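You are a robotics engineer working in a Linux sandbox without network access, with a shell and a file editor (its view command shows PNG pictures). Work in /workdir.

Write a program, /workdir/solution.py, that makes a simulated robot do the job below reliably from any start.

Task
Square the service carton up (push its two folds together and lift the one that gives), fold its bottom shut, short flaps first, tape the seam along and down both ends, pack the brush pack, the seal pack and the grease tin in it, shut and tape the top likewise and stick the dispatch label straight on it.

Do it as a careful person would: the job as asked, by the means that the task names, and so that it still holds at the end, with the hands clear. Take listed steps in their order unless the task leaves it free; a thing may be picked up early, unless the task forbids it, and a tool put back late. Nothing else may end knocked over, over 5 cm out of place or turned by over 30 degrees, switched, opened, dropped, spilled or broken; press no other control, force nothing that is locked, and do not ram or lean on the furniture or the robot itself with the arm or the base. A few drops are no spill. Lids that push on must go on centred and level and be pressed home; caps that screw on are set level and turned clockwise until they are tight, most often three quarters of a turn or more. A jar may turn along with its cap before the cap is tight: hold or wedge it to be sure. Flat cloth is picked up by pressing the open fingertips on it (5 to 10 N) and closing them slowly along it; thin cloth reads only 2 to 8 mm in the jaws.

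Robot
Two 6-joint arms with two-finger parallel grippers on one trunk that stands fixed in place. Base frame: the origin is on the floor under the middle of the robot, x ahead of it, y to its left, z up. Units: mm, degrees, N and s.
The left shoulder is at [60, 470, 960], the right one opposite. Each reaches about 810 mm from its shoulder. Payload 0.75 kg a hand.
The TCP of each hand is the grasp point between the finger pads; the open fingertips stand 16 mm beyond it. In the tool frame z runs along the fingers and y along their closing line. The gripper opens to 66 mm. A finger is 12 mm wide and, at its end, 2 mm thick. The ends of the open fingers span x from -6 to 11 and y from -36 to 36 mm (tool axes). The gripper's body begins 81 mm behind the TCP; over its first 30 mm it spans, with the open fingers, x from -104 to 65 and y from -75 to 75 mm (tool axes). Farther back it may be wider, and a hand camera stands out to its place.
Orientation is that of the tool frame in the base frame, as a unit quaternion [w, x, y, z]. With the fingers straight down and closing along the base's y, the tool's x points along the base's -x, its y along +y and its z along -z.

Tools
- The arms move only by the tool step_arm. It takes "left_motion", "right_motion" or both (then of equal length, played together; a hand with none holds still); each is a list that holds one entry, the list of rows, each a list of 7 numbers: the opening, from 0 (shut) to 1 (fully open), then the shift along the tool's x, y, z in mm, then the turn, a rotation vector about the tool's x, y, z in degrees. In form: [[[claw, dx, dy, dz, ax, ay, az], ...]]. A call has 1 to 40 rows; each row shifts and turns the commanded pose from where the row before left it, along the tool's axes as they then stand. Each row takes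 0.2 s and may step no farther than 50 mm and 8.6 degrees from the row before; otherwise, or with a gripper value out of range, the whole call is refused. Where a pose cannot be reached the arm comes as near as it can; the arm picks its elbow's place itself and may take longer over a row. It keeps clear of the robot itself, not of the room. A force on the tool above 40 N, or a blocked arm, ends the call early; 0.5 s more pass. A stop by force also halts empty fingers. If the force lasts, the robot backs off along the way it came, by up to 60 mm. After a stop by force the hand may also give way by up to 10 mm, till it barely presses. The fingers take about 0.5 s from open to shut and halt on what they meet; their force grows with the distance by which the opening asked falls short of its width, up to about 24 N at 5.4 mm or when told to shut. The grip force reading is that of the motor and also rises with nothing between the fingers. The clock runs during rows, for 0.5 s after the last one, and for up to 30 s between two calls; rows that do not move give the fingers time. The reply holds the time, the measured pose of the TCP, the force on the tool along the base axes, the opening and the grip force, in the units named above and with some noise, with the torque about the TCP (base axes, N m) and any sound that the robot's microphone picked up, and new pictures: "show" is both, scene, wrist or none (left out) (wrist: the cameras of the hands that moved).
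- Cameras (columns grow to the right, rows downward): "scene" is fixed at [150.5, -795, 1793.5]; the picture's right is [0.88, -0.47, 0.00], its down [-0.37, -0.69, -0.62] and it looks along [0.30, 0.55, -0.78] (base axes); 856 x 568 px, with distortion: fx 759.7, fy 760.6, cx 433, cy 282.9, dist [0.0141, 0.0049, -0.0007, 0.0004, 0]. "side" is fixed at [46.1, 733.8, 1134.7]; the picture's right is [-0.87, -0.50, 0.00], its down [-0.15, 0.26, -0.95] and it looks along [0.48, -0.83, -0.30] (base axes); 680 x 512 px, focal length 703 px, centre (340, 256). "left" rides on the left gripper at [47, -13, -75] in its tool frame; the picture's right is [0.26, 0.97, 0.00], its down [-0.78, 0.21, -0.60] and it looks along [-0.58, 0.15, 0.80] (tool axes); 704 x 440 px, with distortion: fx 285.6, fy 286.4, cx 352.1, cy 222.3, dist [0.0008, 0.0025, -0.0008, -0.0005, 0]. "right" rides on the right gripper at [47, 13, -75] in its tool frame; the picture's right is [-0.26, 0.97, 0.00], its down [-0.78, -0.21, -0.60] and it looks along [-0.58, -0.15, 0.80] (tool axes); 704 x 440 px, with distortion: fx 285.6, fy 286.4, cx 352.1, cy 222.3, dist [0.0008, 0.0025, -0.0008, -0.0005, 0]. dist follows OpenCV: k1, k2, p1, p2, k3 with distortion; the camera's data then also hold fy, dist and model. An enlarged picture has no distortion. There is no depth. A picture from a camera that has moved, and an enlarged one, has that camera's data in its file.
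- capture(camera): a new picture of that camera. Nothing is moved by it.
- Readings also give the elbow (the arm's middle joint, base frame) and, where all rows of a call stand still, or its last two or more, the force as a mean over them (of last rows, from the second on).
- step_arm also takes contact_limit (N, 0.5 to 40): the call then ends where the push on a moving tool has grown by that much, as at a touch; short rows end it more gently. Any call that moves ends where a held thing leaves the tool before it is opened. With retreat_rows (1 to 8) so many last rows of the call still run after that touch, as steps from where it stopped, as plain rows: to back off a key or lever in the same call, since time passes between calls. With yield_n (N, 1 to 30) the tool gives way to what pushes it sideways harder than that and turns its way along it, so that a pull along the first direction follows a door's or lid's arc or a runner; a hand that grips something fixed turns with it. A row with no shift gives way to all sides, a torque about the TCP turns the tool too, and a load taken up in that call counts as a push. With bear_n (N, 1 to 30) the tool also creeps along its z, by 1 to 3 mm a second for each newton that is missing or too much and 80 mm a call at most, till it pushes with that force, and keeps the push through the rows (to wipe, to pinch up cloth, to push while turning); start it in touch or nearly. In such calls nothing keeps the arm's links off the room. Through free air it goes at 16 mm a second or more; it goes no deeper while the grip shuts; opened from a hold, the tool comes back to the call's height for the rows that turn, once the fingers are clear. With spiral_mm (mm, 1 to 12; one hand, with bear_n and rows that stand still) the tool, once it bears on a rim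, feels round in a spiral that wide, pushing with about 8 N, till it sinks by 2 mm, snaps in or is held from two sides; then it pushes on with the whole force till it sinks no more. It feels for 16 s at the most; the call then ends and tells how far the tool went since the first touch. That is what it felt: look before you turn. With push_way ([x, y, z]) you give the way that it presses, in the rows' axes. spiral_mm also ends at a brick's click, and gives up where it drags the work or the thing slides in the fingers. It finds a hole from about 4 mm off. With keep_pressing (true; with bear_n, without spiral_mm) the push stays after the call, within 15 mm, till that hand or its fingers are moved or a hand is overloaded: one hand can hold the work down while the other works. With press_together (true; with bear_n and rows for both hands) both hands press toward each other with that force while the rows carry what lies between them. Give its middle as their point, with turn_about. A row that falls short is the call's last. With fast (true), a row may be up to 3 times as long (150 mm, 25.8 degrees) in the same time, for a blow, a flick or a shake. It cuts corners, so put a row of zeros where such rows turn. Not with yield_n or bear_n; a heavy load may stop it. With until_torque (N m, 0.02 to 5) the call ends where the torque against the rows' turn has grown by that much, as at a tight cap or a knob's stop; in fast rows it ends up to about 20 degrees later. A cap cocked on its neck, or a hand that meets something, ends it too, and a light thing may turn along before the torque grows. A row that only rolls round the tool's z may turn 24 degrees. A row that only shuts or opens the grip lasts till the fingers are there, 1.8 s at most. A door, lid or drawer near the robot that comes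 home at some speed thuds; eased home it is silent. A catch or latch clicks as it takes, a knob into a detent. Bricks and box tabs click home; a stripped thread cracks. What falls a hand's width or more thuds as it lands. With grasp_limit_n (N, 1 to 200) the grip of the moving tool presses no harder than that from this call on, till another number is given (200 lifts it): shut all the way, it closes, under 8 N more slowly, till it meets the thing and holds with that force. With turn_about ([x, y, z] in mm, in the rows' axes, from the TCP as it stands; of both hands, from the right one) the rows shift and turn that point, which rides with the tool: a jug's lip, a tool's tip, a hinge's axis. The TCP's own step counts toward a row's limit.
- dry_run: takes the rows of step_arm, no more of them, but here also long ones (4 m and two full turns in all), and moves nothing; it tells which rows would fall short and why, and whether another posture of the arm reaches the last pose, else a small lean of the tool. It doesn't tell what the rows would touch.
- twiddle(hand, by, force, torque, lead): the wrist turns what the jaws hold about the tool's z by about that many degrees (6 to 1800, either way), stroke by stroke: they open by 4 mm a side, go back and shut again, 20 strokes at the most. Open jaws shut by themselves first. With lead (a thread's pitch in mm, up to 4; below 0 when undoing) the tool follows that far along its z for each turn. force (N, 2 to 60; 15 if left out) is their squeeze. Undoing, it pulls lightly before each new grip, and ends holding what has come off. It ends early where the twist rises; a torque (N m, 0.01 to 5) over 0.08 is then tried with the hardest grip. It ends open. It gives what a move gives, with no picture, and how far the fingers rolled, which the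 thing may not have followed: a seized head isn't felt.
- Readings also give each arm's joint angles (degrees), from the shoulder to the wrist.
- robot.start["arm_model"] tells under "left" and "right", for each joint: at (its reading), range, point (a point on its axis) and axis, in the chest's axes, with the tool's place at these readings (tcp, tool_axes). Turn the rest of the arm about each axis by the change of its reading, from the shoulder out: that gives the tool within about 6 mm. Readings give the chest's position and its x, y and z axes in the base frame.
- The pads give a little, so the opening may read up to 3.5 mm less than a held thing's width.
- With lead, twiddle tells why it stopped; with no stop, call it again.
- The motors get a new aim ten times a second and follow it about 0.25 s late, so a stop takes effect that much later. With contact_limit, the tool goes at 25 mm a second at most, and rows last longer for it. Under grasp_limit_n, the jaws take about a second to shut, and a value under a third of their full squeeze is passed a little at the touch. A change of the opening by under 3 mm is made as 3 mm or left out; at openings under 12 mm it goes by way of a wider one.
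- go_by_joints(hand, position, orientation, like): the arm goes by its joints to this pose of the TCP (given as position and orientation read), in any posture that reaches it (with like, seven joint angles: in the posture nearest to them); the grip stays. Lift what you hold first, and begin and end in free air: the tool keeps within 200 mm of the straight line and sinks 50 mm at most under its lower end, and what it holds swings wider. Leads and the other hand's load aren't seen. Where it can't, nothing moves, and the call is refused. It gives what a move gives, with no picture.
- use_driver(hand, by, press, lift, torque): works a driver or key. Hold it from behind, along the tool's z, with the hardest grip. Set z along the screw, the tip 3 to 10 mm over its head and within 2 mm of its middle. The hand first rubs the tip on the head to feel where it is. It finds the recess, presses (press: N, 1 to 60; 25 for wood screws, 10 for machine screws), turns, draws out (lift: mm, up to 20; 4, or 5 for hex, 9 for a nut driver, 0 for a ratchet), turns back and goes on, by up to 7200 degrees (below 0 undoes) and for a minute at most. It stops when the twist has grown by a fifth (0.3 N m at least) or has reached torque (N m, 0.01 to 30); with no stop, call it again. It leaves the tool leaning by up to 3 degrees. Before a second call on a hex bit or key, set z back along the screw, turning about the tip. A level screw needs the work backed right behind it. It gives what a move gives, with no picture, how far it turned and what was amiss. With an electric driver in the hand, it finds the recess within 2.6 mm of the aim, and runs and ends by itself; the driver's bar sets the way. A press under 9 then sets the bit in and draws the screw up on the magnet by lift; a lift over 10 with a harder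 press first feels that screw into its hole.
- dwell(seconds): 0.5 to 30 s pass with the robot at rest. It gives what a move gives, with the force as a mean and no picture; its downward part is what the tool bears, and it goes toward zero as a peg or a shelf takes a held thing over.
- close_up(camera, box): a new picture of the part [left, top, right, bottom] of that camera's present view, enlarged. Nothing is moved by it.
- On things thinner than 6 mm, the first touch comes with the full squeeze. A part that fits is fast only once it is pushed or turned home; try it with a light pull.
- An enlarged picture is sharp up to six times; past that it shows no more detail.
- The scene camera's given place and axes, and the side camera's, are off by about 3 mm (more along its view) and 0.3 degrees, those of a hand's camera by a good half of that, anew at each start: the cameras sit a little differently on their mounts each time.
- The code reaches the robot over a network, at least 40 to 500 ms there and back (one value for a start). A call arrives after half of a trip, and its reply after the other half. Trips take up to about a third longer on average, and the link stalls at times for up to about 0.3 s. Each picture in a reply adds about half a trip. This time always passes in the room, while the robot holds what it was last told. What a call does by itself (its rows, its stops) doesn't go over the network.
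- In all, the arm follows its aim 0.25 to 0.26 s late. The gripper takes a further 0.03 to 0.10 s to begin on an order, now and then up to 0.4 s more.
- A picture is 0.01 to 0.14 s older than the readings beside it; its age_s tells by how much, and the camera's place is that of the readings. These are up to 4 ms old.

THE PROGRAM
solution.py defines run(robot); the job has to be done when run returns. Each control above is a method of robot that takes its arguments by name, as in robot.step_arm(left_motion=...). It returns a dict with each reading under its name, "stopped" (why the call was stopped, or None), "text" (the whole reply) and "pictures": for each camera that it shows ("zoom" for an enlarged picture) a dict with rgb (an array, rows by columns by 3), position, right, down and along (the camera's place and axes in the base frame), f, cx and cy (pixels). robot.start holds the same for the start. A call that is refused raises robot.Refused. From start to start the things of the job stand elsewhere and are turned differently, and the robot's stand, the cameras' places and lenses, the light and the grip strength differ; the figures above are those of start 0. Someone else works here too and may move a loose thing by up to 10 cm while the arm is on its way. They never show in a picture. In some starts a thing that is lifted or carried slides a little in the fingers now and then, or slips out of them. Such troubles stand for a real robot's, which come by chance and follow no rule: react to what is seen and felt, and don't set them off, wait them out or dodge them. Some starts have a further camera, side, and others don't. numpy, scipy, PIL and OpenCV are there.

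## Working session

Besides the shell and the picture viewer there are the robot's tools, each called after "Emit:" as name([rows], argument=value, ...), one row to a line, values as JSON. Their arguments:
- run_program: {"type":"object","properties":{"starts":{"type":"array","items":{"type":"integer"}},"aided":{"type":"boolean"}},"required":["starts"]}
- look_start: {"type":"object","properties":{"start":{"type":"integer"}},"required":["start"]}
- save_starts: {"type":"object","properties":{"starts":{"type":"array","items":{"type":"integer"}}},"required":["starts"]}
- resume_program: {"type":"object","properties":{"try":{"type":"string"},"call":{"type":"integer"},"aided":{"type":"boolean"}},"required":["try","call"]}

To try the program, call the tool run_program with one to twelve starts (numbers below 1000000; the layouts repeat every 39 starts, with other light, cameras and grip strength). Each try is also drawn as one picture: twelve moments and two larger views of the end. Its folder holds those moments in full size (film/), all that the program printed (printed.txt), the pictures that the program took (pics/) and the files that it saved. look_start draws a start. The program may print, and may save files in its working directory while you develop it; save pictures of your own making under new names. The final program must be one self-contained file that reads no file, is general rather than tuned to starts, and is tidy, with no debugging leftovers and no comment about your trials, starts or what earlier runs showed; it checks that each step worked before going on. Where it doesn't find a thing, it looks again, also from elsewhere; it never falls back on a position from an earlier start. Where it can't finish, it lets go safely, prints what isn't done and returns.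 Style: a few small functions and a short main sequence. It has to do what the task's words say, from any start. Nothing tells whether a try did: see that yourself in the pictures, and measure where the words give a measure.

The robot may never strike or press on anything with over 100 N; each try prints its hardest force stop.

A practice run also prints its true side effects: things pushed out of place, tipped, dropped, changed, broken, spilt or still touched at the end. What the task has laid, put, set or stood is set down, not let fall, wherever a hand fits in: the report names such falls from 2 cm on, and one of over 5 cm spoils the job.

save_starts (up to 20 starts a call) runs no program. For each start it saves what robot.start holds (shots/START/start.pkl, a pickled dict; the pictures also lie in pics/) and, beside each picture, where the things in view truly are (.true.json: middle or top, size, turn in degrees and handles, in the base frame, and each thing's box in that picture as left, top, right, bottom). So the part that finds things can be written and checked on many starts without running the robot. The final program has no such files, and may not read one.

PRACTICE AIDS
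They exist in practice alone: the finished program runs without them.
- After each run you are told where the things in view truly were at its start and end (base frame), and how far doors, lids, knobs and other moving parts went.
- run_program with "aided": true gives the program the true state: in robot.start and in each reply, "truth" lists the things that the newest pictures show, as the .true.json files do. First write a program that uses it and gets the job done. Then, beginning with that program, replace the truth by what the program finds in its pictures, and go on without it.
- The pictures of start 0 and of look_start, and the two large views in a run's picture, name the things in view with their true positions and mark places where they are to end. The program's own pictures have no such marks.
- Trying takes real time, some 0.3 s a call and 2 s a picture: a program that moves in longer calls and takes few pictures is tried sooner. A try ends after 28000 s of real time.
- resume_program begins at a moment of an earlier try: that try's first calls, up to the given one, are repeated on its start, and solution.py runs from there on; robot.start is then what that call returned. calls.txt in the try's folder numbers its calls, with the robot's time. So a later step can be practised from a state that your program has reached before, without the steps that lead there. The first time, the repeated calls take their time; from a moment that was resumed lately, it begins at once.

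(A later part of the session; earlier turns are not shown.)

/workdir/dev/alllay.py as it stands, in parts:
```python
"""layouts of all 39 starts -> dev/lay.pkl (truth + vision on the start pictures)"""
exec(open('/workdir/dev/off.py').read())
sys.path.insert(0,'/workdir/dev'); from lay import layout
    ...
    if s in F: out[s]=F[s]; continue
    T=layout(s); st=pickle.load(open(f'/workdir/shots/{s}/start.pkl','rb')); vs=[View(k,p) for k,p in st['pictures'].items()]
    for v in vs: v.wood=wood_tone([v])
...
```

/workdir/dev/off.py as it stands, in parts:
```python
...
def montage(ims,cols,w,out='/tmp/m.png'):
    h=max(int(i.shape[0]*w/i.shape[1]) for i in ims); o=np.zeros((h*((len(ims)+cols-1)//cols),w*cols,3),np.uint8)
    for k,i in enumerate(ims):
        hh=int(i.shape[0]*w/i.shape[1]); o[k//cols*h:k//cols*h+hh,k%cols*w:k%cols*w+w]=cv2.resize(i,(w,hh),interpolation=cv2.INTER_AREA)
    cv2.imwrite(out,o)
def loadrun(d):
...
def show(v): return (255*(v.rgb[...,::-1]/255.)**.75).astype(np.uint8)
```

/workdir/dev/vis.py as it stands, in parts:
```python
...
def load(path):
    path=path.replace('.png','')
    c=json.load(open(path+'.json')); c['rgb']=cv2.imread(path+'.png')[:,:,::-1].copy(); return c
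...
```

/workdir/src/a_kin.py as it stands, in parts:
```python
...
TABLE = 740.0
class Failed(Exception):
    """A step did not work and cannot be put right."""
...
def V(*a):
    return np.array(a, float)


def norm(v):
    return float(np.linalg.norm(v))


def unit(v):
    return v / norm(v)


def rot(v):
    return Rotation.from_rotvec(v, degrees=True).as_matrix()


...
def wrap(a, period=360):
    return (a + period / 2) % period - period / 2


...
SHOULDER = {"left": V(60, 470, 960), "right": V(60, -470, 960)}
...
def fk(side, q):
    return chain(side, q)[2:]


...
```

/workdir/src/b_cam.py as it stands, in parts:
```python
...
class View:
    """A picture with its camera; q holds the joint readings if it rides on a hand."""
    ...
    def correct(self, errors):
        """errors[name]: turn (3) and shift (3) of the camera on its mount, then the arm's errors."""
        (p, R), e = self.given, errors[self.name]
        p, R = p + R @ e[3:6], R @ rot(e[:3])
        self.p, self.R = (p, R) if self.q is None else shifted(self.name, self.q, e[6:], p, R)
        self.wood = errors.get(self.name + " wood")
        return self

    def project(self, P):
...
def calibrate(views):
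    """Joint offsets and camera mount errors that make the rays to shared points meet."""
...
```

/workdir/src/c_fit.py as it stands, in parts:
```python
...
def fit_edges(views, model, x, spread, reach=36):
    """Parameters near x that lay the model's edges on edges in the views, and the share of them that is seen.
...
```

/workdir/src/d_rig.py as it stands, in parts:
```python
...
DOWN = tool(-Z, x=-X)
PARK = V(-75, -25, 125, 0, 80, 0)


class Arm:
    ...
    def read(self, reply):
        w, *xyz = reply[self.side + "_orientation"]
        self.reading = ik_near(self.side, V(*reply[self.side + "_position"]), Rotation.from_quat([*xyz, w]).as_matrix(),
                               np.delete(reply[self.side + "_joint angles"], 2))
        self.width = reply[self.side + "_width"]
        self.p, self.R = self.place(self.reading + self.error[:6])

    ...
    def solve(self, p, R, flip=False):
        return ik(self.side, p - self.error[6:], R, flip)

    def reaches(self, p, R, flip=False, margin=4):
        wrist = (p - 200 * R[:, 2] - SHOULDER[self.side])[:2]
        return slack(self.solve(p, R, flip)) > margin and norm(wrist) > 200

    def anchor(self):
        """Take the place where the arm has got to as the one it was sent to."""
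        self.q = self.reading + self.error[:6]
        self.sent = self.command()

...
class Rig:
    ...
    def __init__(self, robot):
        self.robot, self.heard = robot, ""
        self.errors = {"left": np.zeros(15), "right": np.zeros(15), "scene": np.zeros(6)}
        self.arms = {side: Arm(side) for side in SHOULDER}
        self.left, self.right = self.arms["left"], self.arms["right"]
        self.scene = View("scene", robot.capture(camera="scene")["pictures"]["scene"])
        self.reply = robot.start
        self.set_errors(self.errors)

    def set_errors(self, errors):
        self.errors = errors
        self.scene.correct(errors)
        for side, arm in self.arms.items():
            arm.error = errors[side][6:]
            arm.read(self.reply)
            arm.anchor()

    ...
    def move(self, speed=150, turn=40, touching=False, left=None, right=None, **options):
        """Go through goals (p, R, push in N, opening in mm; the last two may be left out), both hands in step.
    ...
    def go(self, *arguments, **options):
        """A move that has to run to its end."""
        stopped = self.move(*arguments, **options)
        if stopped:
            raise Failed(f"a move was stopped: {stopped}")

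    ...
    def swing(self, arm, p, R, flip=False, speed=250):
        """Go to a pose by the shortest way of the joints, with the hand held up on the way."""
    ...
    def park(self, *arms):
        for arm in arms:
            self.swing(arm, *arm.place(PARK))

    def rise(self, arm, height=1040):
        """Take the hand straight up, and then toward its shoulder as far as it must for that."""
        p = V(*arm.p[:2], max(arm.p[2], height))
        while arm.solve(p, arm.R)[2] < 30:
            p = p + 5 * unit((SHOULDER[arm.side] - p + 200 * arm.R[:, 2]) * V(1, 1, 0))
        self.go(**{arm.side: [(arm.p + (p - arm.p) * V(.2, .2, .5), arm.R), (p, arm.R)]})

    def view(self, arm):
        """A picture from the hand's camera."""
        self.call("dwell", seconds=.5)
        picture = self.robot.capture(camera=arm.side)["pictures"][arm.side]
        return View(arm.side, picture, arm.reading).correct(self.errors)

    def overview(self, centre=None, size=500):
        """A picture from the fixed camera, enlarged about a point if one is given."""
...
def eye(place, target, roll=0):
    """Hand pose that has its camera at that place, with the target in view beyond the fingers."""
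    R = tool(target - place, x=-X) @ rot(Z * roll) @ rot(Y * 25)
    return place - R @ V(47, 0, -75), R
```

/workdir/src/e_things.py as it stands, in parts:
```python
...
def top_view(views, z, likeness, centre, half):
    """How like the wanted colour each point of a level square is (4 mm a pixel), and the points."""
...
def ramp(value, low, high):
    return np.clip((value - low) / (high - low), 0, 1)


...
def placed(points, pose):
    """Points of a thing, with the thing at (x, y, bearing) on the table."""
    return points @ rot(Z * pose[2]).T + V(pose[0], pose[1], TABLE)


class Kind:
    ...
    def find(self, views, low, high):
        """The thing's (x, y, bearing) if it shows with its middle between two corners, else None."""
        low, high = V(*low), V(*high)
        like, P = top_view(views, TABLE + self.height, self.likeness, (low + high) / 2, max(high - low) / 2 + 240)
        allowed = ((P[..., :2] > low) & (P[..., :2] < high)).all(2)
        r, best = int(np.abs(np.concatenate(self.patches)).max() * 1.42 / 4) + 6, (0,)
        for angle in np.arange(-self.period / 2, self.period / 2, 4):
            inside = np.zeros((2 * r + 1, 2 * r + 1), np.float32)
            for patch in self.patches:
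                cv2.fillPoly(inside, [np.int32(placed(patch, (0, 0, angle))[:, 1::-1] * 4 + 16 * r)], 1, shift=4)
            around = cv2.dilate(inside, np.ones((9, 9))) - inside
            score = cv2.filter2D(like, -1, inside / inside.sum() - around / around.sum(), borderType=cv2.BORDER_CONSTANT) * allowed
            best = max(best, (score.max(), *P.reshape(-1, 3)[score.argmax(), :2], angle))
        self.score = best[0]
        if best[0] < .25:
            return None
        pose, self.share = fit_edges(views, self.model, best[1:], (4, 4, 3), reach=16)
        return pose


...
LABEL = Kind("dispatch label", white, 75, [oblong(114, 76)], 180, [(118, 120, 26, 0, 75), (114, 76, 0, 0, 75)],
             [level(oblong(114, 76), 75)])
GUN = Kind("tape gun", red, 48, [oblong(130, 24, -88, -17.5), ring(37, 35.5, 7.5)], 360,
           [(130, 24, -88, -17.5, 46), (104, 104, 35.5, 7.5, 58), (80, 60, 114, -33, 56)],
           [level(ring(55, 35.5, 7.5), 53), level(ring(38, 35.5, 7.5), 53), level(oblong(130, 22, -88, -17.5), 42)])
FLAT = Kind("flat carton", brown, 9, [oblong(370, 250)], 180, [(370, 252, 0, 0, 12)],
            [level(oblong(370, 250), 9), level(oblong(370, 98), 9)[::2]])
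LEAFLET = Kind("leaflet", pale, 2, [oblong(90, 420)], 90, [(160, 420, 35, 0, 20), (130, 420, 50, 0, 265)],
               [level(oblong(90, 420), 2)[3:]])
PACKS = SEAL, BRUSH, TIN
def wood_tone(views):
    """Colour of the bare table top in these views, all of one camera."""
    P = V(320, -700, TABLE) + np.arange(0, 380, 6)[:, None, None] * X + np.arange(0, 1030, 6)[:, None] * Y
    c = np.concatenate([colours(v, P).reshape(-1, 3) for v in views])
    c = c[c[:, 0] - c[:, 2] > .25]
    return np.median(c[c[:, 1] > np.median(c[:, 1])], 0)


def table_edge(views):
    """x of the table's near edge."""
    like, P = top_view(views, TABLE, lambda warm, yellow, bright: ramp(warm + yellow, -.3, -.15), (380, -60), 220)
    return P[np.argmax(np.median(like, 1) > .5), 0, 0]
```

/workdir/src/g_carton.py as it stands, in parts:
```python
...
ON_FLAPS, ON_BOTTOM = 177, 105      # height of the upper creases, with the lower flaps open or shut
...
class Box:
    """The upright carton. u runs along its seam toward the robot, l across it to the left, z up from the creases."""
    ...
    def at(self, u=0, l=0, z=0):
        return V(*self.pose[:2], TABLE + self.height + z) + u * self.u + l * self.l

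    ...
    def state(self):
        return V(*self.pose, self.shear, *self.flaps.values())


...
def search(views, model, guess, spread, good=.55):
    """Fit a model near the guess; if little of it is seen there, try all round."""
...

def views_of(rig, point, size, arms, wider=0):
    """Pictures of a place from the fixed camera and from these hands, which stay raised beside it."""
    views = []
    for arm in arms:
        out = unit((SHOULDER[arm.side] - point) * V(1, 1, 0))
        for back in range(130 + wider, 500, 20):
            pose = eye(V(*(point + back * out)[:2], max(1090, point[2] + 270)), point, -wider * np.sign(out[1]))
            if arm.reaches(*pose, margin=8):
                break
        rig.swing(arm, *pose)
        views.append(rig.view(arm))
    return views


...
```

```bash
cd /workdir; cat > /tmp/t13.py <<'E'
exec(open('/workdir/dev/off.py').read())
ims=[]
for s in range(0,39,2):
    st=pickle.load(open(f'shots/{s}/start.pkl','rb')); v=View('scene',st['pictures']['scene'])
    P=V(900,700,TABLE)-np.arange(0,750,4)[:,None,None]*X-np.arange(0,1600,4)[:,None]*Y
    uv=np.float32(v.project(P)); im=cv2.remap(show(v),uv[...,0],uv[...,1],cv2.INTER_LINEAR); cv2.putText(im,str(s),(4,14),0,.5,(0,255,0))
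    for y in(500,300,0): cv2.line(im,((700-y)//4,180),((700-y)//4,187),(0,0,255),1)
    ims.append(im)
montage(ims,4,400)
E
python3 /tmp/t13.py
```

```text
(no output)
```

View /tmp/m.png

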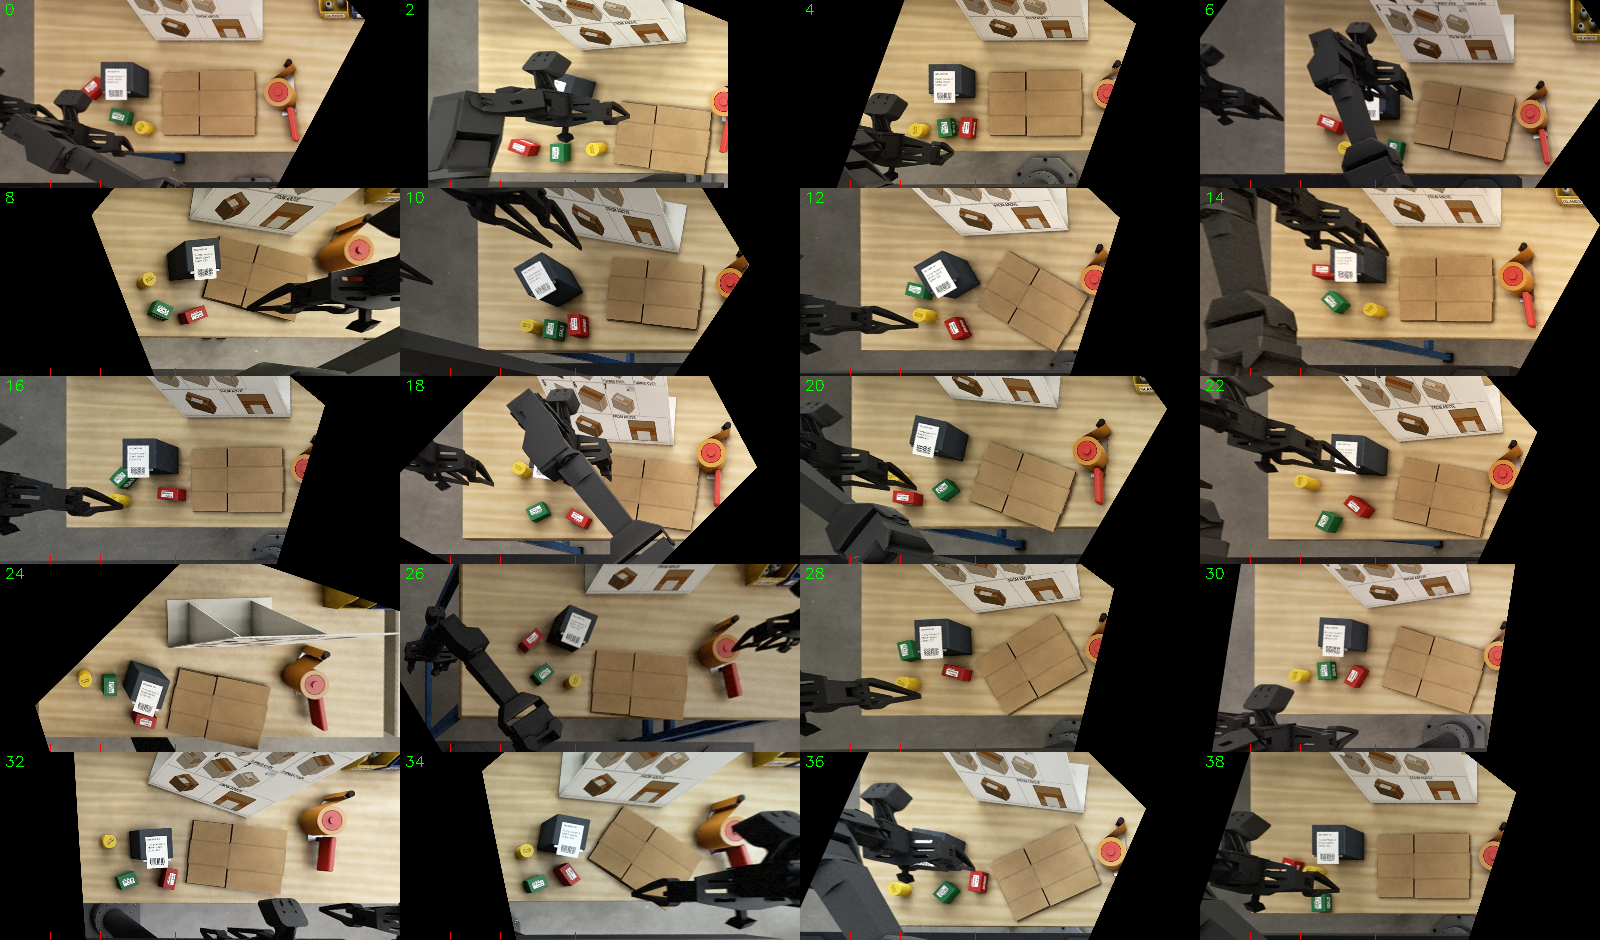

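```bash
cd /workdir; python3 - <<'E'
import re
p='src/d_rig.py'; s=open(p).read()
old=s[s.index("    def rise(self"):s.index("    def view(self")]
new='''    def rise(self, arm, height=HOVER):
        if arm.p[2] < height - 10:
            p = arm.above(arm.p, arm.R, height)
            self.go(**{arm.side: [(arm.p + (p - arm.p) * V(.15, .15, .6), arm.R), (p, arm.R)]})

    def hover(self, arm, p, R, flip=False, height=HOVER):
        """Take the hand up, over, and down to a pose in the open."""
        self.rise(arm, height)
        self.swing(arm, arm.above(p, R, height), R, flip)
        self.go(**{arm.side: (p, R)})

    def touch(self, arm, p, R, depth=14):
        """Go down through a pose till the hand meets something; tells how far above the pose that was."""
        self.go(**{arm.side: (p + 14 * Z, R)}, speed=80)
        if not self.move(25, contact_limit=10, **{arm.side: (p - depth * Z, R)}):
            raise Failed(f"the {arm.side} hand touched nothing")
        return arm.p[2] - p[2]

'''
s=s.replace(old,new)
s=s.replace('''PARK = V(-75, -25, 125, 0, 80, 0)
''','''PARK = V(-75, -25, 125, 0, 80, 0)
HOVER = 1050        # a hand at this height passes over everything
''')
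s=s.replace('''    def anchor(self):''','''    def above(self, p, R, height):
        """The place at that height over p, or as near to it as the arm reaches."""
        p = V(*p[:2], max(p[2], height))
        while self.solve(p, R)[2] < 30:
            p = p + 5 * unit((SHOULDER[self.side] - p + 200 * R[:, 2]) * V(1, 1, 0))
        return p

    def anchor(self):''')
s=s.replace('''        for arm in arms:
            self.swing(arm, *arm.place(PARK))
''','''        for arm in arms:
            if np.abs(arm.q - PARK).max() > 5:
                self.rise(arm)
                self.swing(arm, *arm.place(PARK))
''')
s=s.replace("PARK = V(-75, -25, 125, 0, 80, 0)","PARK = V(-75, -25, 115, 0, 80, 0)")
open(p,'w').write(s)

p='src/e_things.py'; s=open(p).read()
old=s[s.index("def table_edge"):]
new='''def table_corner(views):
    """x of the table's near edge and y of its left end."""
    like, P = top_view(views, TABLE, lambda warm, yellow, bright: ramp(warm + yellow, -.3, -.15), (560, 120), 400)
    edge = np.argmax(np.median(like[:, :110], 1) > .5)
    return P[edge, 0, 0], P[0, np.flatnonzero(np.median(like[edge:edge + 90], 0) > .5)[-1], 1]


'''
s=s.replace(old,new)
s=s.replace("        self.score = best[0]\n","").replace("""        pose, self.share = fit_edges(views, self.model, best[1:], (4, 4, 3), reach=16)
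        return pose
""","""        pose = fit_edges(views, self.model, best[1:], (4, 4, 3), reach=16)[0]
        return V(*pose[:2], wrap(pose[2], self.period))
""")
open(p,'w').write(s)
E
cat > src/f_survey.py <<'E'
LOOKS = {   # camera place, point of the table that it looks at, roll
    "left": [((330, 330, 1110), (480, 260), 0), ((370, 200, 1100), (440, 100), 70), ((260, 120, 1040), (720, -100), 80),
             ((350, 60, 1090), (560, -120), 0), ((300, 20, 1120), (380, -80), -60), ((400, 130, 1060), (680, -60), -80),
             ((250, 230, 1090), (640, 20), -30), ((330, 200, 1030), (560, 60), 20)],
    "right": [((330, -560, 1110), (500, -560), 0), ((400, -420, 1100), (460, -400), -70),
              ((260, -330, 1040), (720, -150), -80), ((380, -150, 1090), (560, -50), 0), ((300, -80, 1120), (380, -50), 60),
              ((400, -260, 1060), (680, -100), 80), ((250, -400, 1090), (640, -200), 30), ((330, -220, 1030), (560, -120), -20)]}


def look_around(rig):
    """Pictures of the whole table from both hands, which also serve to calibrate the arms."""
    rig.park(rig.left, rig.right)
    views = [rig.overview()]
    for side, arm in rig.arms.items():
        for place, target, roll in LOOKS[side]:
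            rig.swing(arm, *eye(V(*place), V(*target, TABLE), roll))
            views.append(rig.view(arm))
        rig.park(arm)
    errors = calibrate(views)
    for name in list(errors):
        errors[name + " wood"] = wood_tone([v.correct(errors) for v in views if v.name == name])
    rig.set_errors(errors)
    return [v.correct(rig.errors) for v in views]


def view_from_above(rig, arm, point, side=0):
    """A picture of a place from a hand that stays raised beside it; side turns the stand about the place."""
    out = rot(Z * side) @ unit((SHOULDER[arm.side] - point) * V(1, 1, 0))
    stands = [eye(V(*(point + back * out)[:2], max(1120, point[2] + 260)), point) for back in (*range(130, 500, 20), 60, 1)]
    rig.rise(arm)
    rig.swing(arm, *next((pose for pose in stands if arm.reaches(*pose, margin=8)), stands[0]))
    return rig.view(arm)


def hand_points(p, R, width=0):
    """Points on the outside of a hand: fingers, rail, the two cameras and the motor."""
    w = width / 2
    parts = [((-6, 10), (w + 2,), (-16,)), ((-10, 13), (w + 9,), (0,)), ((-14, 16), (w + 16,), (15,)),
             ((-24, 25), (w + 30,), (50,)), ((-28, 25), (0, 40, 75), (65, 95)), ((-104, -65), (22,), (90, 130)),
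             ((65,), (30,), (65, 90)), ((-25, 25), (25,), (150, 200))]
    points = [(x, s * y, -b) for part in parts for x, y, b in itertools.product(*part) for s in (1, -1)]
    return p + np.array(points) @ R.T


def distance(points, pose, blocks):
    """Least distance from the points to the blocks (length, width, x, y, height) of a thing at that pose."""
    own, b = (points - V(*pose[:2], TABLE)) @ rot(Z * pose[2]), np.array(blocks, float)
    out = np.dstack([np.abs(own[:, None, :2] - b[:, 2:4]) - b[:, :2] / 2, own[:, None, 2] - b[:, 4]])
    return (np.linalg.norm(np.maximum(out, 0), axis=2) + np.minimum(out.max(2), 0)).min()


def patch(pose, length, width, z=5):
    """Points that cover an oblong on the table."""
    grid = itertools.product(np.linspace(-.5, .5, int(length / 25) + 2), np.linspace(-.5, .5, int(width / 25) + 2))
    return placed(np.array([(length * i, width * j, z) for i, j in grid]), pose)


class Bench:
    """Where the things lie on the table."""

    REGIONS = {GUN: ((250, -900), (750, -330)), LEAFLET: ((570, -450), (900, 0)), FLAT: ((220, -550), (750, 0))}

    def __init__(self, views):
        (self.edge, self.end), self.at = table_corner(views), {}
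        for kind in (GUN, LEAFLET, FLAT, LABEL, *PACKS):
            self.at[kind] = kind.find(views, *self.REGIONS.get(kind, ((200, -300), (750, 500))))
            if self.at[kind] is None:
                raise Failed(f"the {kind.name} is not to be seen")

    def locate(self, rig, kind, *arms):
        """Look at a thing again, since it may have been moved; if it does not show, look from other sides too."""
        point, views = V(*self.at[kind][:2], TABLE + kind.height), []
        for side, span in ((0, 125), (50, 200), (-50, 350)):
            views += [rig.overview(point, 2 * span + 250)] + [view_from_above(rig, arm, point, side) for arm in arms]
            pose = kind.find(views, point[:2] - span, point[:2] + span)
            if pose is not None:
                self.at[kind] = pose
                return pose
        raise Failed(f"the {kind.name} is not to be seen")

    def gap(self, points, kinds=(GUN, LEAFLET, LABEL)):
        """Least distance from the points to these things and to the robot's own slab."""
        return min([distance(points, (0, 0, 0), [(360, 1300, 0, 0, 93)])]
                   + [distance(points, self.at[k], k.blocks) for k in kinds if k in self.at])

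    def in_the_way(self, points, margin):
        return {k for k in PACKS if k in self.at and distance(points, self.at[k], k.blocks) < margin}


E
python3 - <<'E'
p='/workdir/src/g_carton.py'; s=open(p).read()
s=s[:s.index("def views_of")]
s+='''def look_at_box(rig, box, arms):
    """Measure the upright carton anew, with the fixed camera and with these hands, which are left raised."""
    for arm in arms:
        rig.rise(arm)
    views = [view_from_above(rig, arm, box.at(0, 0, -20)) for arm in arms] + [rig.overview(box.at(0, 0, -30), 480)]
    x, share = search(views, box.model, box.state(), (12, 12, 4, 4 if box.height == ON_FLAPS else .3, 8, 8, 8, 8))
    if share < .4:
        raise Failed("the carton is not to be seen upright")
    return Box(x[:3], box.height, x[3], x[4:])


'''
open(p,'w').write(s)
E
cat > /tmp/t14.py <<'E'
exec(open('/workdir/dev/off.py').read())
print(fk('right',PARK)[0])
for s in(2,6,8,10,14,26,30):
    vs,seen,err=loadrun(f'runs/062_start{s}'); print(s,table_corner(vs[:17]))
E
python3 /tmp/t14.py
```

```text
[ 127.9 -723.4 1060.3]
2 (np.float64(204.0), np.float64(400.0))
6 (np.float64(208.0), np.float64(348.0))
8 (np.float64(304.0), np.float64(400.0))
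10 (np.float64(252.0), np.float64(400.0))
14 (np.float64(296.0), np.float64(400.0))
26 (np.float64(300.0), np.float64(448.0))
30 (np.float64(296.0), np.float64(496.0))
```

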